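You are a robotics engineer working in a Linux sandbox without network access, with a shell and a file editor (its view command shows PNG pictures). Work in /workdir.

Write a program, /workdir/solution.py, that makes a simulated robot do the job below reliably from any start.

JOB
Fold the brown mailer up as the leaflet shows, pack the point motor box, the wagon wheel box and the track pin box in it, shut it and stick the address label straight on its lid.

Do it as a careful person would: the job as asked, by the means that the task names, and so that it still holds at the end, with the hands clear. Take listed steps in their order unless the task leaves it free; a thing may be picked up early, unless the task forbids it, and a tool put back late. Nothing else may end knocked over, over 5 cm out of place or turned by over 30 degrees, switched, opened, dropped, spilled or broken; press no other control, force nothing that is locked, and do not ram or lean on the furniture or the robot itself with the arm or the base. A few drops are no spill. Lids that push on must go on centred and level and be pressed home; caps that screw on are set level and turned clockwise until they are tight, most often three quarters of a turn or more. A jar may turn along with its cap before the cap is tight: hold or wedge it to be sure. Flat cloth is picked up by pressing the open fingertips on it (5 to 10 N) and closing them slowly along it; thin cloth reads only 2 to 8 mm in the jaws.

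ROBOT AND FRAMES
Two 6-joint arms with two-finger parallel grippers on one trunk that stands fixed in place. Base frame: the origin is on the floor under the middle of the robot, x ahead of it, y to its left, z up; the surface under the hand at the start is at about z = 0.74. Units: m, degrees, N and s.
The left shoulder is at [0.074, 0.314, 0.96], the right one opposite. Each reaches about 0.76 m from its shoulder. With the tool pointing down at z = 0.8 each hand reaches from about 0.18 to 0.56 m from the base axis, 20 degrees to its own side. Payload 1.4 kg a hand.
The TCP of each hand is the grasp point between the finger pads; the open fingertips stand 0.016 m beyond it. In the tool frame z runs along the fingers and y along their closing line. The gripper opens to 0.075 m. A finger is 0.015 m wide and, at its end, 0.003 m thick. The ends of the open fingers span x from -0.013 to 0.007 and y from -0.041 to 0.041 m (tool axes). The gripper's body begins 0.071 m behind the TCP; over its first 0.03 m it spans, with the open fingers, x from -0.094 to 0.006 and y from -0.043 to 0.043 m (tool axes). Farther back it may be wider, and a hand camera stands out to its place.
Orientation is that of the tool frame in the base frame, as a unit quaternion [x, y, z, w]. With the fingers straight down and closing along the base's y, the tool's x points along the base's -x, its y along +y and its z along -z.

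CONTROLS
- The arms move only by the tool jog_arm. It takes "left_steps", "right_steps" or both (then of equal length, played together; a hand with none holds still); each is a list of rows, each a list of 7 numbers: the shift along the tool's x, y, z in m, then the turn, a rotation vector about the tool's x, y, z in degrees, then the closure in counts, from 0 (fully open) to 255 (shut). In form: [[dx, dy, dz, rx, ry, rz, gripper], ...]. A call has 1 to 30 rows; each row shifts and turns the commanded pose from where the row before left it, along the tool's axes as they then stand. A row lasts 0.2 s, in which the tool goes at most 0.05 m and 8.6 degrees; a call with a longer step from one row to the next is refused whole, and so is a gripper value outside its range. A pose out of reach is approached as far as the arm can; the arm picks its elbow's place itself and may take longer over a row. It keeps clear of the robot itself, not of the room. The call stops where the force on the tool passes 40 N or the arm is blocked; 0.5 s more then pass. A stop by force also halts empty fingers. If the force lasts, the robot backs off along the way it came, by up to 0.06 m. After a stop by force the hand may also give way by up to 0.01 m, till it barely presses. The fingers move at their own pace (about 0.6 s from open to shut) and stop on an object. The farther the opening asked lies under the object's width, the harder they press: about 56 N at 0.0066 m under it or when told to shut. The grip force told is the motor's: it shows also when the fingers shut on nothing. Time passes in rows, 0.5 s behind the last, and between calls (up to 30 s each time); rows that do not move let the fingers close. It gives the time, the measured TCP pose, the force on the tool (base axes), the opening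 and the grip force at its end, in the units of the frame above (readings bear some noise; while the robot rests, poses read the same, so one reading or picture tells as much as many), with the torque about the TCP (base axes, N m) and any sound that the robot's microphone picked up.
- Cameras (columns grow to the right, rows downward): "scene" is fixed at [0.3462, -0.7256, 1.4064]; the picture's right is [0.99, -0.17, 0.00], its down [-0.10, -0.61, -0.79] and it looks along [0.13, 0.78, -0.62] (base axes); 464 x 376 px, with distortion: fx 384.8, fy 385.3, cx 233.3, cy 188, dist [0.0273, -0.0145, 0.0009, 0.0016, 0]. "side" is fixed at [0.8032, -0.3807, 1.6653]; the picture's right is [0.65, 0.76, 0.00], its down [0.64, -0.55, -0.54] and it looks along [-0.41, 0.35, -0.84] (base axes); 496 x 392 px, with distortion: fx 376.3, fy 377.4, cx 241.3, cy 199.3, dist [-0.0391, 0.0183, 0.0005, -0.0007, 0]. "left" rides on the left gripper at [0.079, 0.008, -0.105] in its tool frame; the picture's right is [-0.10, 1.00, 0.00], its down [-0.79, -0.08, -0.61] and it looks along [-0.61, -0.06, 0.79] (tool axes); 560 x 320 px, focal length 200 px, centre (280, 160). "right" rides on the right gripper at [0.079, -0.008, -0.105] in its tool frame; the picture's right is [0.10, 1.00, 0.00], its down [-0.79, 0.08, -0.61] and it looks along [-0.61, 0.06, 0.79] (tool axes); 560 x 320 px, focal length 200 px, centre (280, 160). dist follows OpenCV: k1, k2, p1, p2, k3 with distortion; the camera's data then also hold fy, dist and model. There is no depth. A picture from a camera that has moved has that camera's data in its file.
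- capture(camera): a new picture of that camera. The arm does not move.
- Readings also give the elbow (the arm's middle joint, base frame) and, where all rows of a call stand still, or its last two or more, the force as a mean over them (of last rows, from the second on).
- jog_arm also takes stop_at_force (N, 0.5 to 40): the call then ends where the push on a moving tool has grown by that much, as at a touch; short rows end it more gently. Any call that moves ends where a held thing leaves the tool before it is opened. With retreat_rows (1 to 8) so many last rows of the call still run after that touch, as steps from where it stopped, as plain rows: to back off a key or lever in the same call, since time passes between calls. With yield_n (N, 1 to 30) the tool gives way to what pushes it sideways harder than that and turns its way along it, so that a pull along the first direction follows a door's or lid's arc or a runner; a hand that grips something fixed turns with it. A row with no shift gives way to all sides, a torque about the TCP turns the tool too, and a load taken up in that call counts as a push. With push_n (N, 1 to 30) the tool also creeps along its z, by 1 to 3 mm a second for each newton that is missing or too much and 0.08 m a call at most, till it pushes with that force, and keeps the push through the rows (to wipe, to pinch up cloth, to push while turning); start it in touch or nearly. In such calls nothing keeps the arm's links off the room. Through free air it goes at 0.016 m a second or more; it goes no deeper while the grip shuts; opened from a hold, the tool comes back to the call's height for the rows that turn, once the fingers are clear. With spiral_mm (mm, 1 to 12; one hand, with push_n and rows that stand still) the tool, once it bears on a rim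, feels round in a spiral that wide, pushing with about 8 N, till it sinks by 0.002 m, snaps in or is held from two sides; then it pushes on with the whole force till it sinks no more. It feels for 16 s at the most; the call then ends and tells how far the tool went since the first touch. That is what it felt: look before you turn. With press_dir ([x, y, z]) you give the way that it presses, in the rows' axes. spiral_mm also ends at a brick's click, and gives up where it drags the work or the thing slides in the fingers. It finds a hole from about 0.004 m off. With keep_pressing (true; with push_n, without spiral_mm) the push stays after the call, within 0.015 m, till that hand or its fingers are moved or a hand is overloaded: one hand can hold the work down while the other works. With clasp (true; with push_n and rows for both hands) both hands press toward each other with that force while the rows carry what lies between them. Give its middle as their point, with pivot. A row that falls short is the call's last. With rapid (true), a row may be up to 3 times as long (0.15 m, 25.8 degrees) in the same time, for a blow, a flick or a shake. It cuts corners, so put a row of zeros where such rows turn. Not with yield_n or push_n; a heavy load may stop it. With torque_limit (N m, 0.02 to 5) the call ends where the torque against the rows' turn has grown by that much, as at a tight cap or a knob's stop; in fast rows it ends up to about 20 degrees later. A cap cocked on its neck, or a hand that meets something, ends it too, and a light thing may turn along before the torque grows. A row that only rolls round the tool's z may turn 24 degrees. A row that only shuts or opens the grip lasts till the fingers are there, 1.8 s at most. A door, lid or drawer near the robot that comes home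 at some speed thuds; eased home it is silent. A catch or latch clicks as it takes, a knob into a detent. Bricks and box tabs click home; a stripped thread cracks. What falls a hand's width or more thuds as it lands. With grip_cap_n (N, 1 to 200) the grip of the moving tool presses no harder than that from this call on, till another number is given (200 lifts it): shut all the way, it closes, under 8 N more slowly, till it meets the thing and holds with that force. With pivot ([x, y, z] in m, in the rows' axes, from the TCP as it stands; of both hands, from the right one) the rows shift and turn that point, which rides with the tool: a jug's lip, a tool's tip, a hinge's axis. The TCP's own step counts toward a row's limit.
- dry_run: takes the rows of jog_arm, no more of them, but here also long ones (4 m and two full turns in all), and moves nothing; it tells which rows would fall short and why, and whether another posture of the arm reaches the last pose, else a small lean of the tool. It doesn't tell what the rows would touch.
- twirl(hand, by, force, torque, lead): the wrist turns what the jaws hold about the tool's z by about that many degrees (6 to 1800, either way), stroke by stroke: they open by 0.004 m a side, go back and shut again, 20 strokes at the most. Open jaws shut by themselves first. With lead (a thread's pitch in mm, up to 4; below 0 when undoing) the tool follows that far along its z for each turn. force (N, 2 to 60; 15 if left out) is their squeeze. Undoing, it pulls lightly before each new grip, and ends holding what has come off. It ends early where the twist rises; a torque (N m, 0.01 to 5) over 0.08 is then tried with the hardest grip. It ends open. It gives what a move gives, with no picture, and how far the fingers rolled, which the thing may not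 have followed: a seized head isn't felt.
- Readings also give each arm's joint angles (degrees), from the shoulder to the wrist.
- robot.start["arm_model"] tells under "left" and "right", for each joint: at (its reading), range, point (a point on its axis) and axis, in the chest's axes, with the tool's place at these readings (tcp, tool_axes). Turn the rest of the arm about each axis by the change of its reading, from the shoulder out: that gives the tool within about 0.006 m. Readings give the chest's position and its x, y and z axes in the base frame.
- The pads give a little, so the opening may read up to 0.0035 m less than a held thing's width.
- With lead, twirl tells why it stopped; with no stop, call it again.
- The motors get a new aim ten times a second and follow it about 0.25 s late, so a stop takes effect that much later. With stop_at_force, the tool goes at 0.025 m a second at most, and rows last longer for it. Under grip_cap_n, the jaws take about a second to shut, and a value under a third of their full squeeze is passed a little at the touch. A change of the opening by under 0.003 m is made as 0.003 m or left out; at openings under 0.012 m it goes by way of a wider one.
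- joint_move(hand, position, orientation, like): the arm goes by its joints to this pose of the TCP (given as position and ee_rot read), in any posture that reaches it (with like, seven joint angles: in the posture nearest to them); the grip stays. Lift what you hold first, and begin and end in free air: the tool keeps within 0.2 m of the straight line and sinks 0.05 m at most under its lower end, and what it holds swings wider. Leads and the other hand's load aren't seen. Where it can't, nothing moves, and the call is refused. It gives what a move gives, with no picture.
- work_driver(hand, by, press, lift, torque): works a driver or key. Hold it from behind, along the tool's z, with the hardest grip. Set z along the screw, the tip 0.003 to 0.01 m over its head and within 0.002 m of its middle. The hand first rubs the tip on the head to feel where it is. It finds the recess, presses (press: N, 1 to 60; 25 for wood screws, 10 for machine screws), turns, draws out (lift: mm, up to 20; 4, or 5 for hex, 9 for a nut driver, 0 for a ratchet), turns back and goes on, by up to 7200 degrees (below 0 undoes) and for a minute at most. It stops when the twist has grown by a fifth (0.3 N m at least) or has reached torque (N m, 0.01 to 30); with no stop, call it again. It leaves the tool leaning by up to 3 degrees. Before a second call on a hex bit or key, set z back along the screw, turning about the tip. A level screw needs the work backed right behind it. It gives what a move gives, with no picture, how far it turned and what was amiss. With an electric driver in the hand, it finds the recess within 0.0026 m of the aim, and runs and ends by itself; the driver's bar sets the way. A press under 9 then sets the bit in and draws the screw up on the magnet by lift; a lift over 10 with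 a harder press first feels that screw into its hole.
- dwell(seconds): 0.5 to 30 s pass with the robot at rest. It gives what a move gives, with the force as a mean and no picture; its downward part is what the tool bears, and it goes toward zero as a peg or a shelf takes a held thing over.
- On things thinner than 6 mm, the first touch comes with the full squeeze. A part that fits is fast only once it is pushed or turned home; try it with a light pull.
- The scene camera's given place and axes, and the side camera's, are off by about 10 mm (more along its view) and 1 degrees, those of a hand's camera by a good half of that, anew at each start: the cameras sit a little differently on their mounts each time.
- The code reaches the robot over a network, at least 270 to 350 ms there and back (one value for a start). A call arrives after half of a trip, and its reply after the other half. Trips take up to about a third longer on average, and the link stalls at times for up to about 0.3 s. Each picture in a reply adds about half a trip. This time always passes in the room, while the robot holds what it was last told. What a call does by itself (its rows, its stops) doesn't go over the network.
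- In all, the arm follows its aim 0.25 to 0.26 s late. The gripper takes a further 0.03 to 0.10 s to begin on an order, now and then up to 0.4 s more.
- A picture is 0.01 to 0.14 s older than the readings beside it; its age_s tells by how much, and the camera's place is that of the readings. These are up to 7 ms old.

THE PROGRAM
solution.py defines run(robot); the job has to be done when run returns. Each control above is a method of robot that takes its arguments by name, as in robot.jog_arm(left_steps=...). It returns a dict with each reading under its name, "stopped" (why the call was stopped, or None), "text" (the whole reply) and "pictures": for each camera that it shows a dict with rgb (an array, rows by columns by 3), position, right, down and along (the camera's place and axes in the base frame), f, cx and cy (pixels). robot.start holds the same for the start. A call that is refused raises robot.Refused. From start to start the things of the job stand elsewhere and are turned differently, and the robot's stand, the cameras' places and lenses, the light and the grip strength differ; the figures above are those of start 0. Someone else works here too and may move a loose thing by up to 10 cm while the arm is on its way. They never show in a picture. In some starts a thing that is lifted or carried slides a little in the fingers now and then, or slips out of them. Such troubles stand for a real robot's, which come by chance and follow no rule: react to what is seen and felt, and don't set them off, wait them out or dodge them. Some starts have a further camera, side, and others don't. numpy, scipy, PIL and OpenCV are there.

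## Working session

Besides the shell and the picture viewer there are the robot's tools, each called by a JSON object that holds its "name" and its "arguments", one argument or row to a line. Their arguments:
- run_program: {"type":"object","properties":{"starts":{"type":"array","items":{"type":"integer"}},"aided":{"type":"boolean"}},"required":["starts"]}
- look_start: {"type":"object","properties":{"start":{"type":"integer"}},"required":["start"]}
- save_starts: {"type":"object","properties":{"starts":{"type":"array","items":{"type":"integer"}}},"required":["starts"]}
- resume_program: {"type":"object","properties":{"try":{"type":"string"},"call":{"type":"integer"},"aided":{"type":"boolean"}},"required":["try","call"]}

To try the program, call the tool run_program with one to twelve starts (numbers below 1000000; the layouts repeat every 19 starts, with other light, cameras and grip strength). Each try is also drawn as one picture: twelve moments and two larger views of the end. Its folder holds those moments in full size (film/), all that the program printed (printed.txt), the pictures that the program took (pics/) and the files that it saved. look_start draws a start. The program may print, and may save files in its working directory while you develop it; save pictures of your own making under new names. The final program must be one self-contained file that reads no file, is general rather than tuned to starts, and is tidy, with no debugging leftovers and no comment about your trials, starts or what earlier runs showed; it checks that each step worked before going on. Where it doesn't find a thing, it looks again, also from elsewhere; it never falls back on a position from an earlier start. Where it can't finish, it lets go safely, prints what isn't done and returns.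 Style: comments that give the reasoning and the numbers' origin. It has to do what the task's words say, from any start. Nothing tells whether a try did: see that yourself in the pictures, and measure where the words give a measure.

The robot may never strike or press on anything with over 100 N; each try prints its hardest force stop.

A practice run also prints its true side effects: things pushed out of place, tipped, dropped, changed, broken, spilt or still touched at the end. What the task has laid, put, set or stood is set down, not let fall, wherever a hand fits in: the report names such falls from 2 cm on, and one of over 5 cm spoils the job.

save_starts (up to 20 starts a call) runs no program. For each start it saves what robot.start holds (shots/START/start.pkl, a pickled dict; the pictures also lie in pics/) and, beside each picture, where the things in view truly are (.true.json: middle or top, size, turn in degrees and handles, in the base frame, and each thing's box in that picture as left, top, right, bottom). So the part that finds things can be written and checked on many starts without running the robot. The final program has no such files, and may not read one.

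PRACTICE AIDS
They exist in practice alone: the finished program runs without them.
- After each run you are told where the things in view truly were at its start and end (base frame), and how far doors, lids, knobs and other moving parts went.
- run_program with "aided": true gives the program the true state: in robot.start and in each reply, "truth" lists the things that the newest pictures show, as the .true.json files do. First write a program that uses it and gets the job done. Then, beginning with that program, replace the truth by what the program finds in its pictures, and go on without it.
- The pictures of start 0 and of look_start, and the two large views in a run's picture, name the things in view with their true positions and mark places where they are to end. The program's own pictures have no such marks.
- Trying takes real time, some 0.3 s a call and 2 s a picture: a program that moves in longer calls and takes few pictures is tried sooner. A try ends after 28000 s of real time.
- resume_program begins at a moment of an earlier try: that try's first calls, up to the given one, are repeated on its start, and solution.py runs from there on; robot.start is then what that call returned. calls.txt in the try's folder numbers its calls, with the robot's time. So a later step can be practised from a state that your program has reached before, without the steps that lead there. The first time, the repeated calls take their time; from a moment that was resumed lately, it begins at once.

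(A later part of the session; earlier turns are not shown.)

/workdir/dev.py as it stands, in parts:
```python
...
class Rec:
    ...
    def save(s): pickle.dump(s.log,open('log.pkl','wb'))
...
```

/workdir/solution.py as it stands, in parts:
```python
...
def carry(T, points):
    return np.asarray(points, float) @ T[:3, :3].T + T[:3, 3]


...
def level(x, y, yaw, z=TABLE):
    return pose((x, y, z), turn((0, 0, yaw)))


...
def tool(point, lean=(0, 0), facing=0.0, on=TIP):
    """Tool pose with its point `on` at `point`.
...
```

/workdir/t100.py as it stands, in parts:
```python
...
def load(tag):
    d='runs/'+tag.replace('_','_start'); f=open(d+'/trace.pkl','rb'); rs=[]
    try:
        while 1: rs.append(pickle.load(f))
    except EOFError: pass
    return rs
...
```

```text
truly, at the start (base frame, m): brown mailer middle [0.381, -0.015, 0.741], turned -90.0 degrees; point motor box middle [0.573, 0.392, 0.754], turned -5.0 degrees; brown mailer inside top [0.385, -0.015, 0.743], turned -90.0 degrees; wagon wheel box middle [0.565, 0.311, 0.754], turned -5.0 degrees; track pin box middle [0.557, 0.229, 0.754], turned -5.0 degrees; address label middle [0.507, -0.368, 0.815], turned -97.0 degrees; brown mailer right front ear middle [0.291, -0.131, 0.741], turned to -0.0 degrees (shut 90.0, open 0.0); brown mailer right outer wall middle [0.382, -0.145, 0.741], turned to -0.0 degrees (shut 90.0, open 0.0); brown mailer front wall middle [0.288, -0.016, 0.741], turned to 0.0 degrees (shut 90.0, open 0.0); brown mailer right wall top middle [0.383, -0.185, 0.741], turned to 0.0 degrees (shut 90.0, open 0.0); brown mailer right inner wall middle [0.383, -0.225, 0.741], turned to 0.0 degrees (shut 90.0, open 0.0); brown mailer right back ear middle [0.474, -0.13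, 0.741], turned to 0.0 degrees (shut 90.0, open 0.0); brown mailer back wall middle [0.474, -0.015, 0.741], turned to -0.0 degrees (shut 90.0, open 0.0); brown mailer left front ear middle [0.289, 0.099, 0.741], turned to -0.0 degrees (shut 90.0, open 0.0); brown mailer left outer wall middle [0.38, 0.115, 0.741], turned to -0.0 degrees (shut 90.0, open 0.0); brown mailer right lid wing middle [0.566, -0.123, 0.741], turned to 0.0 degrees (shut 90.0, open 0.0)
truly, at the end (base frame, m): address label middle [0.452, -0.036, 0.814], turned -92.0 degrees; label feeder middle [0.55, -0.373, 0.777], turned -97.0 degrees; brown mailer right wall top middle [0.445, -0.104, 0.814], turned to 93.7 degrees (shut 90.0, open 0.0); brown mailer right outer wall middle [0.445, -0.107, 0.778], turned to 89.6 degrees (shut 90.0, open 0.0); brown mailer right inner wall middle [0.446, -0.1, 0.778], turned to 85.7 degrees (shut 90.0, open 0.0); brown mailer right lid wing middle [0.448, -0.096, 0.785], turned to 89.2 degrees (shut 90.0, open 0.0); order board middle [0.57, 0.314, 0.743], turned -6.0 degrees; brown mailer lid middle [0.449, -0.014, 0.812], turned to 91.4 degrees (shut 90.0, open 0.0); brown mailer front wall middle [0.392, -0.011, 0.778], turned to 89.3 degrees (shut 90.0, open 0.0); brown mailer back wall middle [0.505, -0.016, 0.778], turned to 91.0 degrees (shut 90.0, open 0.0)
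truly, parts that move: brown mailer right front ear turns from 90 (shut) to 0 (open) degrees: -0 at the start, -40.4 to 160.8 on the way, 89.5 at the end; brown mailer right outer wall turns from 90 (shut) to 0 (open) degrees: -0 at the start, -0.1 to 90.3 on the way, 89.6 at the end; brown mailer front wall turns from 90 (shut) to 0 (open) degrees: 0 at the start, 0 to 152.9 on the way, 89.3 at the end; brown mailer right wall top turns from 90 (shut) to 0 (open) degrees: 0 at the start, -0.7 to 99.4 on the way, 93.7 at the end; brown mailer right inner wall turns from 90 (shut) to 0 (open) degrees: 0 at the start, -0.8 to 107.5 on the way, 85.7 at the end; brown mailer right back ear turns from 90 (shut) to 0 (open) degrees: 0 at the start, 0 to 164.5 on the way, 89.5 at the end; brown mailer back wall turns from 90 (shut) to 0 (open) degrees: -0 at the start, -0 to 92.4 on the way, 91 at the end; brown mailer left front ear turns from 90 (shut) to 0 (open) degrees: -0 at the start, -40.4 to 160.9 on the way, 89.5 at the end
The mailer is folded, packed, shut and labelled.

start 172: the program ran to its end; ended at 1378 s after 959 calls; force stops 1, the hardest at 40 N; side effects: none; picture: runs/117_start172/film.png
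truly, at the start (base frame, m): brown mailer middle [0.28, 0.033, 0.741], turned -68.0 degrees; point motor box middle [0.299, 0.508, 0.754], turned 14.0 degrees; brown mailer inside top [0.284, 0.034, 0.743], turned -68.0 degrees; wagon wheel box middle [0.318, 0.429, 0.754], turned 14.0 degrees; track pin box middle [0.338, 0.349, 0.754], turned 14.0 degrees; address label middle [0.411, -0.299, 0.815], turned -113.0 degrees; order board middle [0.318, 0.431, 0.743], turned 14.0 degrees; label feeder middle [0.451, -0.316, 0.777], turned -113.0 degrees; brown mailer right inner wall middle [0.357, -0.162, 0.741], turned to 0.0 degrees (shut 90.0, open 0.0); brown mailer left inner wall middle [0.203, 0.227, 0.741], turned to 0.0 degrees (shut 90.0, open 0.0); brown mailer left lid wing middle [0.411, 0.202, 0.741], turned to 0.0 degrees (shut 90.0, open 0.0); brown mailer right wall top middle [0.343, -0.125, 0.741], turned to 0.0 degrees (shut 90.0, open 0.0); brown mailer left back ear middle [0.323, 0.174, 0.741], turned to 0.0 degrees (shut 90.0, open 0.0); brown mailer left wall top middle [0.218, 0.191, 0.741], turned to 0.0 degrees (shut 90.0, open 0.0); brown mailer right front ear middle [0.237, -0.108, 0.741], turned to -0.0 degrees (shut 90.0, open 0.0); brown mailer right outer wall middle [0.328, -0.088, 0.741], turned to -0.0 degrees (shut 90.0, open 0.0)
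truly, at the end (base frame, m): address label middle [0.438, -0.02, 0.814], turned -105.0 degrees; order board middle [0.318, 0.431, 0.743], turned 14.0 degrees; label feeder middle [0.451, -0.316, 0.777], turned -113.0 degrees; brown mailer left wall top middle [0.47, 0.089, 0.814], turned to 93.0 degrees (shut 90.0, open 0.0); brown mailer left outer wall middle [0.471, 0.092, 0.778], turned to 89.6 degrees (shut 90.0, open 0.0); brown mailer left inner wall middle [0.469, 0.085, 0.778], turned to 86.5 degrees (shut 90.0, open 0.0); brown mailer left lid wing middle [0.47, 0.081, 0.785], turned to 89.1 degrees (shut 90.0, open 0.0); brown mailer front wall middle [0.391, 0.018, 0.778], turned to 89.4 degrees (shut 90.0, open 0.0); brown mailer tuck flap middle [0.394, 0.017, 0.777], turned to 88.2 degrees (shut 90.0, open 0.0); brown mailer lid middle [0.446, 0.002, 0.812], turned to 91.4 degrees (shut 90.0, open 0.0); brown mailer right wall top middle [0.421, -0.084, 0.814], turned to 93.2 degrees (shut 90.0, open 0.0); brown mailer right outer wall middle [0.42, -0.088, 0.778], turned to 89.6 degrees (shut 90.0, open 0.0)
truly, parts that move: brown mailer right inner wall turns from 90 (shut) to 0 (open) degrees: 0 at the start, -1.3 to 109.8 on the way, 86.2 at the end; brown mailer left inner wall turns from 90 (shut) to 0 (open) degrees: 0 at the start, 0 to 109.9 on the way, 86.5 at the end; brown mailer left lid wing turns from 90 (shut) to 0 (open) degrees: 0 at the start, -1.6 to 89.2 on the way, 89.1 at the end; brown mailer right wall top turns from 90 (shut) to 0 (open) degrees: 0 at the start, -1.3 to 99.3 on the way, 93.2 at the end; brown mailer left back ear turns from 90 (shut) to 0 (open) degrees: 0 at the start, 0 to 162.7 on the way, 89.5 at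 the end; brown mailer left wall top turns from 90 (shut) to 0 (open) degrees: 0 at the start, 0 to 98.6 on the way, 93 at the end; brown mailer right front ear turns from 90 (shut) to 0 (open) degrees: -0 at the start, -48.8 to 161.5 on the way, 89.5 at the end; brown mailer right outer wall turns from 90 (shut) to 0 (open) degrees: -0 at the start, -0.7 to 90.3 on the way, 89.6 at the end
shutting the lid: the lid gives way before the flap does
The mailer is folded, packed, shut and labelled.

start 173: the program ran to its end; ended at 1318 s after 954 calls; force stops 0; side effects: none; picture: runs/117_start173/film.png
truly, at the start (base frame, m): brown mailer middle [0.381, -0.021, 0.741], turned -90.0 degrees; point motor box middle [0.488, 0.444, 0.754], turned -35.0 degrees; brown mailer inside top [0.385, -0.021, 0.743], turned -90.0 degrees; wagon wheel box middle [0.441, 0.376, 0.754], turned -35.0 degrees; track pin box middle [0.394, 0.309, 0.754], turned -35.0 degrees; address label middle [0.452, -0.401, 0.815], turned -81.0 degrees; brown mailer front wall middle [0.288, -0.021, 0.741], turned to 0.0 degrees (shut 90.0, open 0.0); brown mailer right front ear middle [0.29, -0.137, 0.741], turned to -0.0 degrees (shut 90.0, open 0.0); brown mailer right outer wall middle [0.381, -0.151, 0.741], turned to -0.0 degrees (shut 90.0, open 0.0); brown mailer right wall top middle [0.381, -0.191, 0.741], turned to 0.0 degrees (shut 90.0, open 0.0); brown mailer left inner wall middle [0.381, 0.188, 0.741], turned to 0.0 degrees (shut 90.0, open 0.0); brown mailer left wall top middle [0.381, 0.149, 0.741], turned to 0.0 degrees (shut 90.0, open 0.0); brown mailer back wall middle [0.474, -0.021, 0.741], turned to -0.0 degrees (shut 90.0, open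 0.0); brown mailer left outer wall middle [0.381, 0.109, 0.741], turned to -0.0 degrees (shut 90.0, open 0.0); brown mailer right back ear middle [0.473, -0.136, 0.741], turned to 0.0 degrees (shut 90.0, open 0.0); brown mailer right inner wall middle [0.381, -0.23, 0.741], turned to 0.0 degrees (shut 90.0, open 0.0)
truly, at the end (base frame, m): address label middle [0.456, -0.037, 0.814], turned -93.0 degrees; order board middle [0.444, 0.378, 0.743], turned -35.0 degrees; brown mailer left wall top middle [0.463, 0.075, 0.814], turned to 93.4 degrees (shut 90.0, open 0.0); brown mailer left outer wall middle [0.463, 0.079, 0.778], turned to 89.6 degrees (shut 90.0, open 0.0); brown mailer left inner wall middle [0.462, 0.071, 0.778], turned to 86.1 degrees (shut 90.0, open 0.0); label feeder middle [0.494, -0.394, 0.777], turned -81.0 degrees; brown mailer front wall middle [0.399, -0.011, 0.778], turned to 89.4 degrees (shut 90.0, open 0.0); brown mailer lid middle [0.456, -0.015, 0.812], turned to 91.4 degrees (shut 90.0, open 0.0)
truly, parts that move: brown mailer front wall turns from 90 (shut) to 0 (open) degrees: 0 at the start, 0 to 153.3 on the way, 89.4 at the end; brown mailer right front ear turns from 90 (shut) to 0 (open) degrees: -0 at the start, -44.4 to 162.1 on the way, 89.5 at the end; brown mailer right outer wall turns from 90 (shut) to 0 (open) degrees: -0 at the start, -0.5 to 90.3 on the way, 89.6 at the end; brown mailer right wall top turns from 90 (shut) to 0 (open) degrees: 0 at the start, -1 to 99.4 on the way, 93.3 at the end; brown mailer left inner wall turns from 90 (shut) to 0 (open) degrees: 0 at the start, -0.9 to 108.4 on the way, 86.1 at the end; brown mailer left wall top turns from 90 (shut) to 0 (open) degrees: 0 at the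 start, -0.9 to 99.3 on the way, 93.4 at the end; brown mailer back wall turns from 90 (shut) to 0 (open) degrees: -0 at the start, -0 to 92.4 on the way, 91 at the end; brown mailer left outer wall turns from 90 (shut) to 0 (open) degrees: -0 at the start, -1.7 to 90.3 on the way, 89.6 at the end
The mailer is folded, packed, shut and labelled.

start 174: the program ran to its end; ended at 1279 s after 906 calls; force stops 0; side effects: none; picture: runs/117_start174/film.png
truly, at the start (base frame, m): brown mailer middle [0.43, -0.065, 0.741], turned -92.0 degrees; point motor box middle [0.617, 0.411, 0.754], turned 10.0 degrees; brown mailer inside top [0.434, -0.065, 0.743], turned -92.0 degrees; wagon wheel box middle [0.63, 0.33, 0.754], turned 10.0 degrees; track pin box middle [0.644, 0.25, 0.754], turned 10.0 degrees; address label middle [0.527, -0.446, 0.815], turned -95.0 degrees; brown mailer right front ear middle [0.334, -0.177, 0.741], turned to -0.0 degrees (shut 90.0, open 0.0); brown mailer front wall middle [0.337, -0.061, 0.741], turned to 0.0 degrees (shut 90.0, open 0.0); brown mailer right outer wall middle [0.425, -0.195, 0.741], turned to -0.0 degrees (shut 90.0, open 0.0); brown mailer right wall top middle [0.423, -0.235, 0.741], turned to 0.0 degrees (shut 90.0, open 0.0); brown mailer left front ear middle [0.343, 0.054, 0.741], turned to -0.0 degrees (shut 90.0, open 0.0); brown mailer right inner wall middle [0.421, -0.274, 0.741], turned to 0.0 degrees (shut 90.0, open 0.0); brown mailer right back ear middle [0.517, -0.184, 0.741], turned to 0.0 degrees (shut 90.0, open 0.0); brown mailer back wall middle [0.523, -0.069, 0.741], turned to -0.0 degrees (shut 90.0, open 0.0); brown mailer left outer wall middle [0.435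, 0.065, 0.741], turned to -0.0 degrees (shut 90.0, open 0.0); brown mailer left wall top middle [0.436, 0.105, 0.741], turned to 0.0 degrees (shut 90.0, open 0.0)
truly, at the end (base frame, m): address label middle [0.462, -0.035, 0.814], turned -90.0 degrees; label feeder middle [0.57, -0.45, 0.777], turned -95.0 degrees; brown mailer right wall top middle [0.455, -0.104, 0.814], turned to 92.9 degrees (shut 90.0, open 0.0); brown mailer right outer wall middle [0.455, -0.107, 0.778], turned to 89.6 degrees (shut 90.0, open 0.0); brown mailer right inner wall middle [0.455, -0.1, 0.778], turned to 86.7 degrees (shut 90.0, open 0.0); brown mailer right lid wing middle [0.457, -0.096, 0.785], turned to 89.1 degrees (shut 90.0, open 0.0); brown mailer left wall top middle [0.46, 0.077, 0.814], turned to 92.6 degrees (shut 90.0, open 0.0); brown mailer left outer wall middle [0.46, 0.08, 0.778], turned to 89.6 degrees (shut 90.0, open 0.0); brown mailer left inner wall middle [0.459, 0.073, 0.778], turned to 87.0 degrees (shut 90.0, open 0.0); brown mailer left lid wing middle [0.461, 0.069, 0.785], turned to 88.9 degrees (shut 90.0, open 0.0); order board middle [0.635, 0.332, 0.743], turned 10.0 degrees; brown mailer lid middle [0.458, -0.013, 0.812], turned to 91.5 degrees (shut 90.0, open 0.0); brown mailer front wall middle [0.4, -0.012, 0.778], turned to 89.4 degrees (shut 90.0, open 0.0); brown mailer tuck flap middle [0.403, -0.012, 0.777], turned to 88.2 degrees (shut 90.0, open 0.0); brown mailer back wall middle [0.513, -0.015, 0.778], turned to 91.0 degrees (shut 90.0, open 0.0)
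truly, parts that move: brown mailer right front ear turns from 90 (shut) to 0 (open) degrees: -0 at the start, -74.5 to 159.2 on the way, 89.5 at the end; brown mailer front wall turns from 90 (shut) to 0 (open) degrees: 0 at the start, 0 to 162.2 on the way, 89.4 at the end; brown mailer right outer wall turns from 90 (shut) to 0 (open) degrees: -0 at the start, -1.6 to 90.3 on the way, 89.6 at the end; brown mailer right wall top turns from 90 (shut) to 0 (open) degrees: 0 at the start, 0 to 99.1 on the way, 92.9 at the end; brown mailer left front ear turns from 90 (shut) to 0 (open) degrees: -0 at the start, -74.5 to 160.1 on the way, 89.5 at the end; brown mailer right inner wall turns from 90 (shut) to 0 (open) degrees: 0 at the start, -0.1 to 109.9 on the way, 86.7 at the end; brown mailer right back ear turns from 90 (shut) to 0 (open) degrees: 0 at the start, 0 to 165.4 on the way, 89.5 at the end; brown mailer back wall turns from 90 (shut) to 0 (open) degrees: -0 at the start, -0 to 92.4 on the way, 91 at the end
packing the wagon wheel box: the left arm was stopped on its way: stopped in row 8 (left hand): the held thing left the tool; the commanded pose is now the measured one
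The mailer is folded, packed, shut and labelled.

start 175: the program ran to its end; ended at 1370 s after 907 calls; force stops 0; side effects: none; picture: runs/117_start175/film.png
truly, at the start (base frame, m): brown mailer middle [0.418, -0.017, 0.741], turned -97.0 degrees; point motor box middle [0.698, 0.307, 0.754], turned -145.0 degrees; brown mailer inside top [0.422, -0.018, 0.743], turned -97.0 degrees; wagon wheel box middle [0.651, 0.374, 0.754], turned -145.0 degrees; track pin box middle [0.604, 0.441, 0.754], turned -145.0 degrees; address label middle [0.53, -0.363, 0.815], turned -89.0 degrees; brown mailer right inner wall middle [0.391, -0.225, 0.741], turned to 0.0 degrees (shut 90.0, open 0.0); brown mailer right wall top middle [0.396, -0.186, 0.741], turned to 0.0 degrees (shut 90.0, open 0.0); label feeder middle [0.573, -0.362, 0.777], turned -89.0 degrees; brown mailer right outer wall middle [0.402, -0.146, 0.741], turned to -0.0 degrees (shut 90.0, open 0.0); brown mailer right front ear middle [0.313, -0.12, 0.741], turned to -0.0 degrees (shut 90.0, open 0.0); brown mailer right back ear middle [0.494, -0.143, 0.741], turned to 0.0 degrees (shut 90.0, open 0.0)
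truly, at the end (base frame, m): address label middle [0.447, -0.045, 0.814], turned -93.0 degrees; label feeder middle [0.573, -0.362, 0.777], turned -89.0 degrees; brown mailer right wall top middle [0.445, -0.111, 0.814], turned to 93.2 degrees (shut 90.0, open 0.0); brown mailer right outer wall middle [0.445, -0.115, 0.778], turned to 89.6 degrees (shut 90.0, open 0.0); brown mailer right inner wall middle [0.445, -0.108, 0.778], turned to 86.2 degrees (shut 90.0, open 0.0); brown mailer right lid wing middle [0.447, -0.104, 0.785], turned to 89.2 degrees (shut 90.0, open 0.0)
truly, parts that move: brown mailer right inner wall turns from 90 (shut) to 0 (open) degrees: 0 at the start, -0.5 to 108.4 on the way, 86.2 at the end; brown mailer right wall top turns from 90 (shut) to 0 (open) degrees: 0 at the start, -0.4 to 99.4 on the way, 93.2 at the end; brown mailer right outer wall turns from 90 (shut) to 0 (open) degrees: -0 at the start, -0.1 to 90.3 on the way, 89.6 at the end; brown mailer right front ear turns from 90 (shut) to 0 (open) degrees: -0 at the start, -47.9 to 160.7 on the way, 89.5 at the end; brown mailer right back ear turns from 90 (shut) to 0 (open) degrees: 0 at the start, 0 to 165.7 on the way, 89.5 at the end; brown mailer left inner wall turns from 90 (shut) to 0 (open) degrees: 0 at the start, -0.4 to 108 on the way, 85.4 at the end; brown mailer left wall top turns from 90 (shut) to 0 (open) degrees: 0 at the start, -0.3 to 99.1 on the way, 94 at the end; brown mailer left front ear turns from 90 (shut) to 0 (open) degrees: -0 at the start, -47.9 to 161.3 on the way, 89.5 at the end
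packing the point motor box: the left hand has shut to 55 mm, not on what it should hold
packing the point motor box: the left hand has shut to 0 mm, not on what it should hold
The mailer is folded, packed, shut and labelled.

start 176: the program ran to its end; ended at 1479 s after 1064 calls; force stops 0; side effects: none; picture: runs/117_start176/film.png
truly, at the start (base frame, m): brown mailer middle [0.361, -0.071, 0.741], turned -117.0 degrees; point motor box middle [0.461, 0.304, 0.754], turned 51.0 degrees; brown mailer inside top [0.365, -0.072, 0.743], turned -117.0 degrees; wagon wheel box middle [0.525, 0.252, 0.754], turned 51.0 degrees; track pin box middle [0.588, 0.2, 0.754], turned 51.0 degrees; address label middle [0.44, -0.477, 0.815], turned -58.0 degrees; brown mailer right outer wall middle [0.302, -0.186, 0.741], turned to -0.0 degrees (shut 90.0, open 0.0); brown mailer right front ear middle [0.227, -0.132, 0.741], turned to -0.0 degrees (shut 90.0, open 0.0); brown mailer right wall top middle [0.284, -0.222, 0.741], turned to 0.0 degrees (shut 90.0, open 0.0); brown mailer right back ear middle [0.391, -0.215, 0.741], turned to 0.0 degrees (shut 90.0, open 0.0); brown mailer front wall middle [0.279, -0.029, 0.741], turned to 0.0 degrees (shut 90.0, open 0.0); brown mailer right inner wall middle [0.266, -0.257, 0.741], turned to 0.0 degrees (shut 90.0, open 0.0); brown mailer back wall middle [0.444, -0.113, 0.741], turned to -0.0 degrees (shut 90.0, open 0.0); brown mailer right lid wing middle [0.476, -0.252, 0.741], turned to 0.0 degrees (shut 90.0, open 0.0); brown mailer left front ear middle [0.332, 0.074, 0.741], turned to -0.0 degrees (shut 90.0, open 0.0); brown mailer left outer wall middle [0.42, 0.045, 0.741],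 turned to -0.0 degrees (shut 90.0, open 0.0)
truly, at the end (base frame, m): address label middle [0.471, -0.027, 0.814], turned -92.0 degrees; label feeder middle [0.477, -0.454, 0.777], turned -58.0 degrees; order board middle [0.525, 0.254, 0.743], turned 50.0 degrees
truly, parts that move: brown mailer right outer wall turns from 90 (shut) to 0 (open) degrees: -0 at the start, -0.1 to 90.3 on the way, 89.6 at the end; brown mailer right front ear turns from 90 (shut) to 0 (open) degrees: -0 at the start, -33.9 to 162.1 on the way, 89.5 at the end; brown mailer right wall top turns from 90 (shut) to 0 (open) degrees: 0 at the start, -0.6 to 99.6 on the way, 93.2 at the end; brown mailer right back ear turns from 90 (shut) to 0 (open) degrees: 0 at the start, 0 to 162.9 on the way, 89.5 at the end; brown mailer front wall turns from 90 (shut) to 0 (open) degrees: 0 at the start, 0 to 150.5 on the way, 89.3 at the end; brown mailer right inner wall turns from 90 (shut) to 0 (open) degrees: 0 at the start, -0.6 to 111.2 on the way, 86.3 at the end; brown mailer back wall turns from 90 (shut) to 0 (open) degrees: -0 at the start, -0 to 92.4 on the way, 91 at the end; brown mailer right lid wing turns from 90 (shut) to 0 (open) degrees: 0 at the start, -2 to 91.2 on the way, 89.1 at the end
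moving the mailer: the mailer is not to be seen in the shape expected
The mailer is folded, packed, shut and labelled.

start 177: the program ran to its end; ended at 1287 s after 911 calls; force stops 0; side effects: none; picture: runs/117_start177/film.png
truly, at the start (base frame, m): brown mailer middle [0.265, -0.067, 0.741], turned -111.0 degrees; point motor box middle [0.327, 0.282, 0.754], turned 124.0 degrees; brown mailer inside top [0.269, -0.068, 0.743], turned -111.0 degrees; wagon wheel box middle [0.395, 0.328, 0.754], turned 124.0 degrees; track pin box middle [0.463, 0.374, 0.754], turned 124.0 degrees; address label middle [0.375, -0.424, 0.815], turned -68.0 degrees; brown mailer back wall middle [0.352, -0.1, 0.741], turned to -0.0 degrees (shut 90.0, open 0.0); brown mailer right back ear middle [0.31, -0.207, 0.741], turned to 0.0 degrees (shut 90.0, open 0.0); brown mailer lid middle [0.438, -0.132, 0.741], turned to -0.0 degrees (shut 90.0, open 0.0); brown mailer left back ear middle [0.392, 0.008, 0.741], turned to 0.0 degrees (shut 90.0, open 0.0); brown mailer right outer wall middle [0.219, -0.188, 0.741], turned to -0.0 degrees (shut 90.0, open 0.0); brown mailer left outer wall middle [0.311, 0.055, 0.741], turned to -0.0 degrees (shut 90.0, open 0.0); brown mailer front wall middle [0.179, -0.034, 0.741], turned to 0.0 degrees (shut 90.0, open 0.0); brown mailer right lid wing middle [0.399, -0.234, 0.741], turned to 0.0 degrees (shut 90.0, open 0.0); brown mailer left lid wing middle [0.476, -0.03, 0.741], turned to 0.0 degrees (shut 90.0, open 0.0); brown mailer right wall top middle [0.205, -0.226, 0.741], turned to 0.0 degrees (shut 90.0, open 0.0)
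truly, at the end (base frame, m): address label middle [0.455, -0.032, 0.814], turned -93.0 degrees; label feeder middle [0.415, -0.407, 0.777], turned -68.0 degrees; order board middle [0.396, 0.33, 0.743], turned 123.0 degrees; brown mailer right wall top middle [0.45, -0.1, 0.814], turned to 94.1 degrees (shut 90.0, open 0.0); brown mailer right outer wall middle [0.449, -0.103, 0.778], turned to 89.6 degrees (shut 90.0, open 0.0); brown mailer right inner wall middle [0.45, -0.096, 0.778], turned to 85.3 degrees (shut 90.0, open 0.0); brown mailer right lid wing middle [0.452, -0.092, 0.785], turned to 89.2 degrees (shut 90.0, open 0.0); brown mailer left wall top middle [0.457, 0.081, 0.814], turned to 93.5 degrees (shut 90.0, open 0.0); brown mailer left outer wall middle [0.457, 0.084, 0.778], turned to 89.6 degrees (shut 90.0, open 0.0); brown mailer left inner wall middle [0.457, 0.077, 0.778], turned to 85.9 degrees (shut 90.0, open 0.0); brown mailer left lid wing middle [0.459, 0.073, 0.785], turned to 89.2 degrees (shut 90.0, open 0.0); brown mailer lid middle [0.454, -0.01, 0.812], turned to 91.5 degrees (shut 90.0, open 0.0); brown mailer front wall middle [0.397, -0.007, 0.778], turned to 89.4 degrees (shut 90.0, open 0.0); brown mailer back wall middle [0.509, -0.012, 0.778], turned to 91.0 degrees (shut 90.0, open 0.0)
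truly, parts that move: brown mailer back wall turns from 90 (shut) to 0 (open) degrees: -0 at the start, -0 to 92.4 on the way, 91 at the end; brown mailer right back ear turns from 90 (shut) to 0 (open) degrees: 0 at the start, -0.1 to 163.5 on the way, 89.5 at the end; brown mailer lid turns from 90 (shut) to 0 (open) degrees: -0 at the start, -1.5 to 91.5 on the way, 91.5 at the end; brown mailer left back ear turns from 90 (shut) to 0 (open) degrees: 0 at the start, 0 to 162.5 on the way, 89.5 at the end; brown mailer right outer wall turns from 90 (shut) to 0 (open) degrees: -0 at the start, -2.2 to 90.3 on the way, 89.6 at the end; brown mailer left outer wall turns from 90 (shut) to 0 (open) degrees: -0 at the start, -1.4 to 90.3 on the way, 89.6 at the end; brown mailer front wall turns from 90 (shut) to 0 (open) degrees: 0 at the start, 0 to 153.5 on the way, 89.4 at the end; brown mailer right lid wing turns from 90 (shut) to 0 (open) degrees: 0 at the start, -2.3 to 89.2 on the way, 89.2 at the end
The mailer is folded, packed, shut and labelled.

start 178: the program ran to its end; ended at 1191 s after 819 calls; force stops 0; side effects: none; picture: runs/117_start178/film.png
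truly, at the start (base frame, m): brown mailer middle [0.294, 0.077, 0.741], turned -78.0 degrees; point motor box middle [0.357, 0.486, 0.754], turned 73.0 degrees; brown mailer inside top [0.298, 0.078, 0.743], turned -78.0 degrees; wagon wheel box middle [0.435, 0.462, 0.754], turned 73.0 degrees; track pin box middle [0.513, 0.438, 0.754], turned 73.0 degrees; address label middle [0.438, -0.267, 0.815], turned -120.0 degrees; brown mailer front wall middle [0.203, 0.058, 0.741], turned to 0.0 degrees (shut 90.0, open 0.0); brown mailer left inner wall middle [0.25, 0.282, 0.741], turned to 0.0 degrees (shut 90.0, open 0.0); brown mailer right front ear middle [0.228, -0.055, 0.741], turned to -0.0 degrees (shut 90.0, open 0.0); brown mailer right outer wall middle [0.321, -0.05, 0.741], turned to -0.0 degrees (shut 90.0, open 0.0); brown mailer left wall top middle [0.258, 0.243, 0.741], turned to 0.0 degrees (shut 90.0, open 0.0); brown mailer right wall top middle [0.329, -0.089, 0.741], turned to 0.0 degrees (shut 90.0, open 0.0); brown mailer back wall middle [0.385, 0.097, 0.741], turned to -0.0 degrees (shut 90.0, open 0.0); brown mailer right back ear middle [0.407, -0.016, 0.741], turned to 0.0 degrees (shut 90.0, open 0.0); brown mailer left outer wall middle [0.267, 0.204, 0.741], turned to -0.0 degrees (shut 90.0, open 0.0); brown mailer right inner wall middle [0.337, -0.127, 0.741], turned to 0.0 degrees (shut 90.0, open 0.0)
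truly, at the end (base frame, m): address label middle [0.444, -0.032, 0.814], turned -91.0 degrees; label feeder middle [0.476, -0.289, 0.777], turned -120.0 degrees; brown mailer right wall top middle [0.436, -0.102, 0.814], turned to 94.7 degrees (shut 90.0, open 0.0); order board middle [0.435, 0.463, 0.743], turned 73.0 degrees; brown mailer right outer wall middle [0.436, -0.105, 0.778], turned to 89.7 degrees (shut 90.0, open 0.0); brown mailer right inner wall middle [0.436, -0.098, 0.778], turned to 84.8 degrees (shut 90.0, open 0.0); brown mailer right lid wing middle [0.439, -0.094, 0.785], turned to 89.2 degrees (shut 90.0, open 0.0); brown mailer lid middle [0.439, -0.012, 0.812], turned to 91.4 degrees (shut 90.0, open 0.0); brown mailer front wall middle [0.382, -0.01, 0.778], turned to 89.4 degrees (shut 90.0, open 0.0); brown mailer tuck flap middle [0.385, -0.01, 0.777], turned to 88.2 degrees (shut 90.0, open 0.0); brown mailer back wall middle [0.495, -0.013, 0.778], turned to 91.0 degrees (shut 90.0, open 0.0)
truly, parts that move: brown mailer front wall turns from 90 (shut) to 0 (open) degrees: 0 at the start, 0 to 154 on the way, 89.4 at the end; brown mailer left inner wall turns from 90 (shut) to 0 (open) degrees: 0 at the start, 0 to 107.9 on the way, 85.2 at the end; brown mailer right front ear turns from 90 (shut) to 0 (open) degrees: -0 at the start, -44 to 161.1 on the way, 89.5 at the end; brown mailer right outer wall turns from 90 (shut) to 0 (open) degrees: -0 at the start, -1 to 90.3 on the way, 89.7 at the end; brown mailer left wall top turns from 90 (shut) to 0 (open) degrees: 0 at the start, 0 to 99.1 on the way, 94.3 at the end; brown mailer right wall top turns from 90 (shut) to 0 (open) degrees: 0 at the start, -1 to 99.5 on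 the way, 94.7 at the end; brown mailer back wall turns from 90 (shut) to 0 (open) degrees: -0 at the start, -0 to 92.4 on the way, 91 at the end; brown mailer right back ear turns from 90 (shut) to 0 (open) degrees: 0 at the start, 0 to 167.6 on the way, 89.5 at the end
The mailer is folded, packed, shut and labelled.

start 179: the program ran to its end; ended at 1305 s after 913 calls; force stops 0; side effects: none; picture: runs/117_start179/film.png
truly, at the start (base frame, m): brown mailer middle [0.436, 0.028, 0.741], turned -93.0 degrees; point motor box middle [0.53, 0.508, 0.754], turned -21.0 degrees; brown mailer inside top [0.44, 0.028, 0.743], turned -93.0 degrees; wagon wheel box middle [0.501, 0.432, 0.754], turned -21.0 degrees; track pin box middle [0.472, 0.355, 0.754], turned -21.0 degrees; address label middle [0.488, -0.339, 0.815], turned -86.0 degrees; label feeder middle [0.531, -0.336, 0.777], turned -86.0 degrees; brown mailer right inner wall middle [0.426, -0.181, 0.741], turned to 0.0 degrees (shut 90.0, open 0.0); brown mailer right wall top middle [0.428, -0.141, 0.741], turned to 0.0 degrees (shut 90.0, open 0.0); order board middle [0.502, 0.434, 0.743], turned -21.0 degrees; brown mailer right front ear middle [0.339, -0.083, 0.741], turned to -0.0 degrees (shut 90.0, open 0.0); brown mailer right outer wall middle [0.43, -0.102, 0.741], turned to -0.0 degrees (shut 90.0, open 0.0); brown mailer right back ear middle [0.522, -0.091, 0.741], turned to 0.0 degrees (shut 90.0, open 0.0)
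truly, at the end (base frame, m): address label middle [0.462, -0.031, 0.814], turned -91.0 degrees; order board middle [0.504, 0.435, 0.743], turned -21.0 degrees; label feeder middle [0.531, -0.336, 0.777], turned -86.0 degrees; brown mailer right wall top middle [0.456, -0.104, 0.814], turned to 94.7 degrees (shut 90.0, open 0.0); brown mailer right outer wall middle [0.456, -0.107, 0.778], turned to 89.7 degrees (shut 90.0, open 0.0)
truly, parts that move: brown mailer right inner wall turns from 90 (shut) to 0 (open) degrees: 0 at the start, -0.8 to 106.6 on the way, 84.7 at the end; brown mailer right wall top turns from 90 (shut) to 0 (open) degrees: 0 at the start, -0.7 to 99.4 on the way, 94.7 at the end; brown mailer right front ear turns from 90 (shut) to 0 (open) degrees: -0 at the start, -73.4 to 161.6 on the way, 89.5 at the end; brown mailer right outer wall turns from 90 (shut) to 0 (open) degrees: -0 at the start, -2.5 to 90.3 on the way, 89.7 at the end; brown mailer right back ear turns from 90 (shut) to 0 (open) degrees: 0 at the start, 0 to 166 on the way, 89.5 at the end; brown mailer left inner wall turns from 90 (shut) to 0 (open) degrees: 0 at the start, 0 to 110.9 on the way, 87 at the end; brown mailer left wall top turns from 90 (shut) to 0 (open) degrees: 0 at the start, 0 to 98.8 on the way, 92.9 at the end; brown mailer left front ear turns from 90 (shut) to 0 (open) degrees: -0 at the start, -73.4 to 160.9 on the way, 89.5 at the end
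The mailer is folded, packed, shut and labelled.
```

```bash
cd /workdir && cp solution.py v/solution_117.py && ls runs/117_start174 runs/117_start174/film | head -40; python3 -c "
from PIL import Image
print(Image.open('runs/117_start174/film.png').size)"
```

```text
runs/117_start174:
calls.txt
film
film.png
pics
printed.txt
solution.py

runs/117_start174/film:
00_0s.png
01_103s.png
02_279s.png
03_369s.png
04_513s.png
05_629s.png
06_748s.png
07_905s.png
08_1076s.png
09_1132s.png
10_1170s.png
11_1279s.png
(1280, 1000)
```

View /workdir/runs/117_start174/film.png

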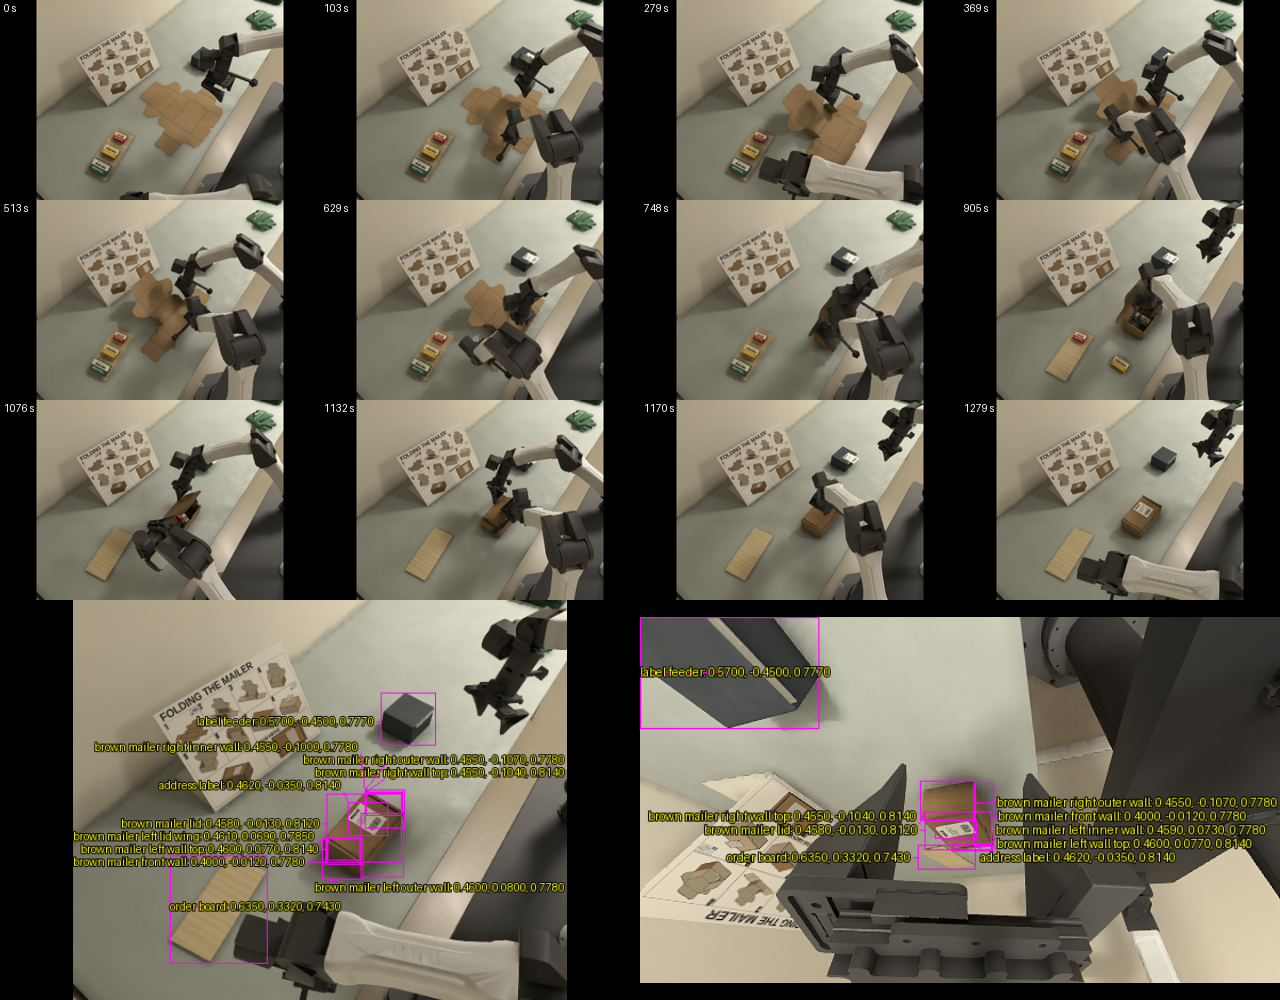

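```bash
cd /workdir && cat > t106.py <<'E'
import sys,glob
from PIL import Image,ImageDraw
run=sys.argv[1]
ds=sorted(glob.glob(f'runs/{run}_start*'))
W,H=400,330
sheet=Image.new('RGB',(4*W,3*H))
for i,d in enumerate(ds):
    im=Image.open(sorted(glob.glob(d+'/film/*.png'))[-1]).convert('RGB')
    w,h=im.size
    im=im.crop((int(w*.15),int(h*.2),int(w*.9),int(h*.95))).resize((W,H),Image.LANCZOS)
    ImageDraw.Draw(im).text((4,4),d[-3:],fill='red')
    sheet.paste(im,(i%4*W,i//4*H))
sheet.save('v/a.png'); print(w,h)
E
python3 t106.py 117; ls runs/117_start174/pics | tail -8; tail -5 runs/117_start174/calls.txt | cut -c1-200
```

```text
640 400
941_right.json
941_right.png
946_right.json
946_right.png
947_scene.json
947_scene.png
948_side.json
948_side.png
902 1274.3 s jog_arm
903 1274.7 s capture
904 1275.1 s capture
905 1275.7 s capture
906 1279.0 s jog_arm
```

View /workdir/v/a.png

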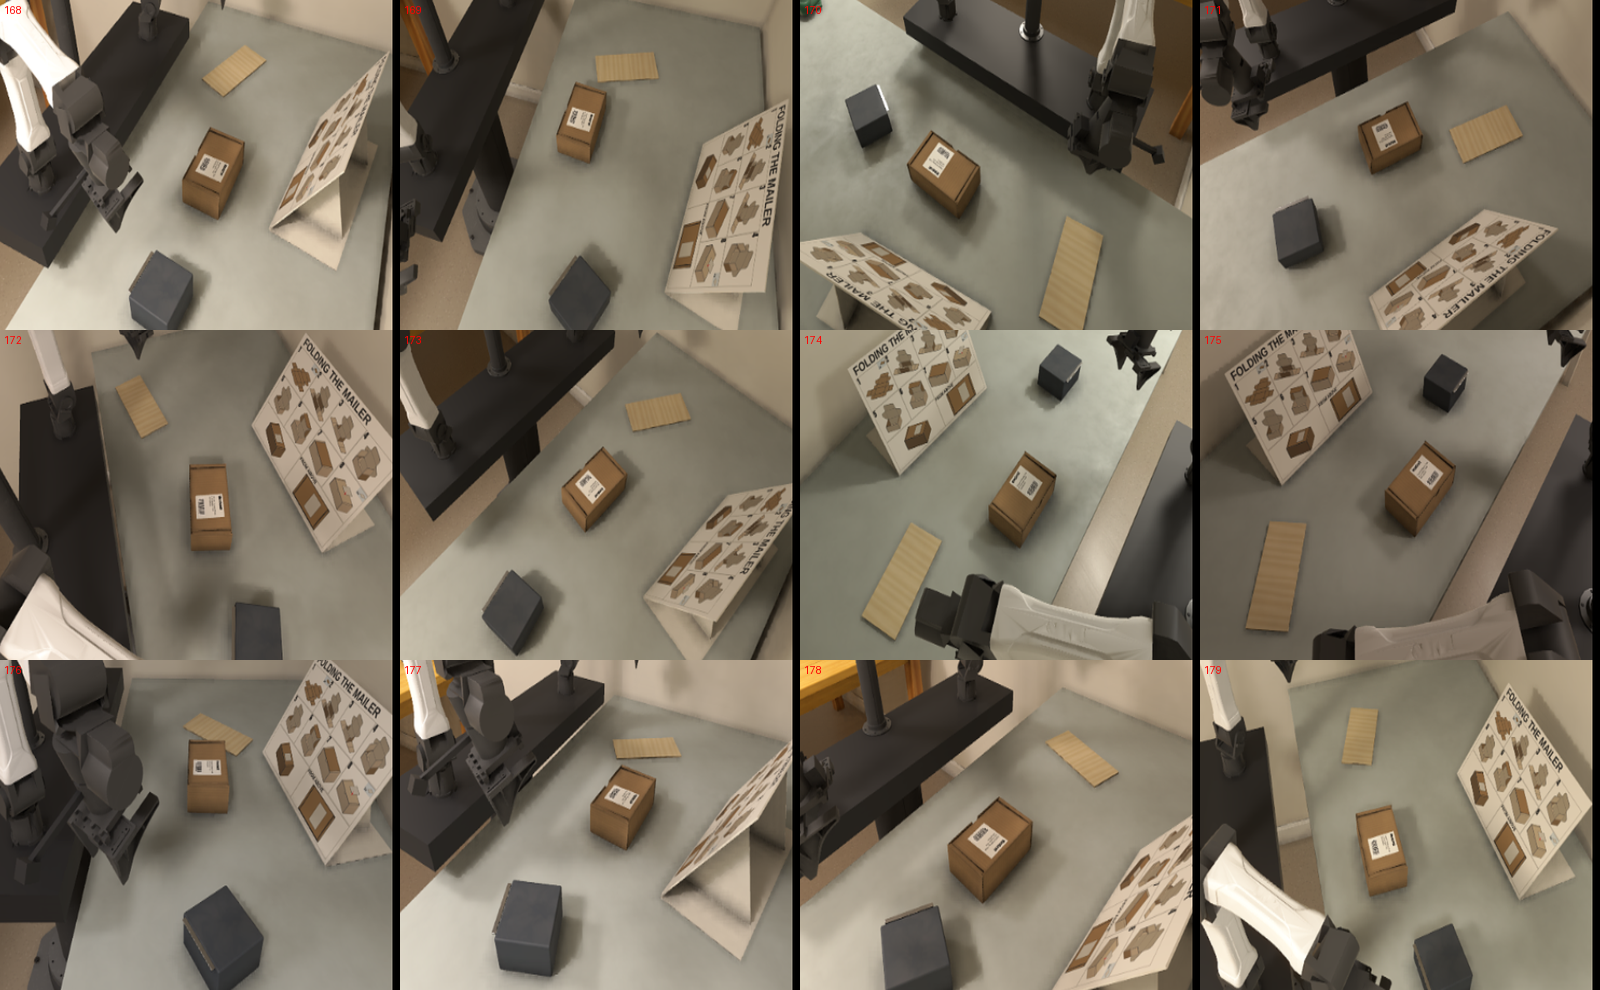

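```bash
cd /workdir && cat > t107.py <<'E'
import sys,glob,json,numpy as np
from PIL import Image,ImageDraw
import solution as S
run=sys.argv[1]
ds=sorted(glob.glob(f'runs/{run}_start*'))
W,H=400,300
sheet=Image.new('RGB',(4*W,3*H))
T=S.level(452,-10,0)@S.tool((-20,45,150),(10,-10),-75)
eye=S.carry(T,(79,8,-105)); al=T[:3,:3]@(-.61,-.06,.79)
for i,d in enumerate(ds):
    best=None
    for f in sorted(glob.glob(d+'/pics/*_left.json'),key=lambda f:int(f.split('/')[-1].split('_')[0])):
        j=json.load(open(f))
        if np.linalg.norm(np.array(j['position'])*1000-eye)<70 and np.dot(j['along'],al)>.97: best=f
    if not best: print(d,'none'); continue
    im=Image.open(best.replace('.json','.png')).convert('RGB').crop((140,30,420,240)).resize((W,H),Image.LANCZOS)
    ImageDraw.Draw(im).text((4,4),d[-3:]+' '+best.split('/')[-1],fill='red')
    sheet.paste(im,(i%4*W,i//4*H))
sheet.save('v/a.png')
E
python3 t107.py 117
```

```text
(no output)
```

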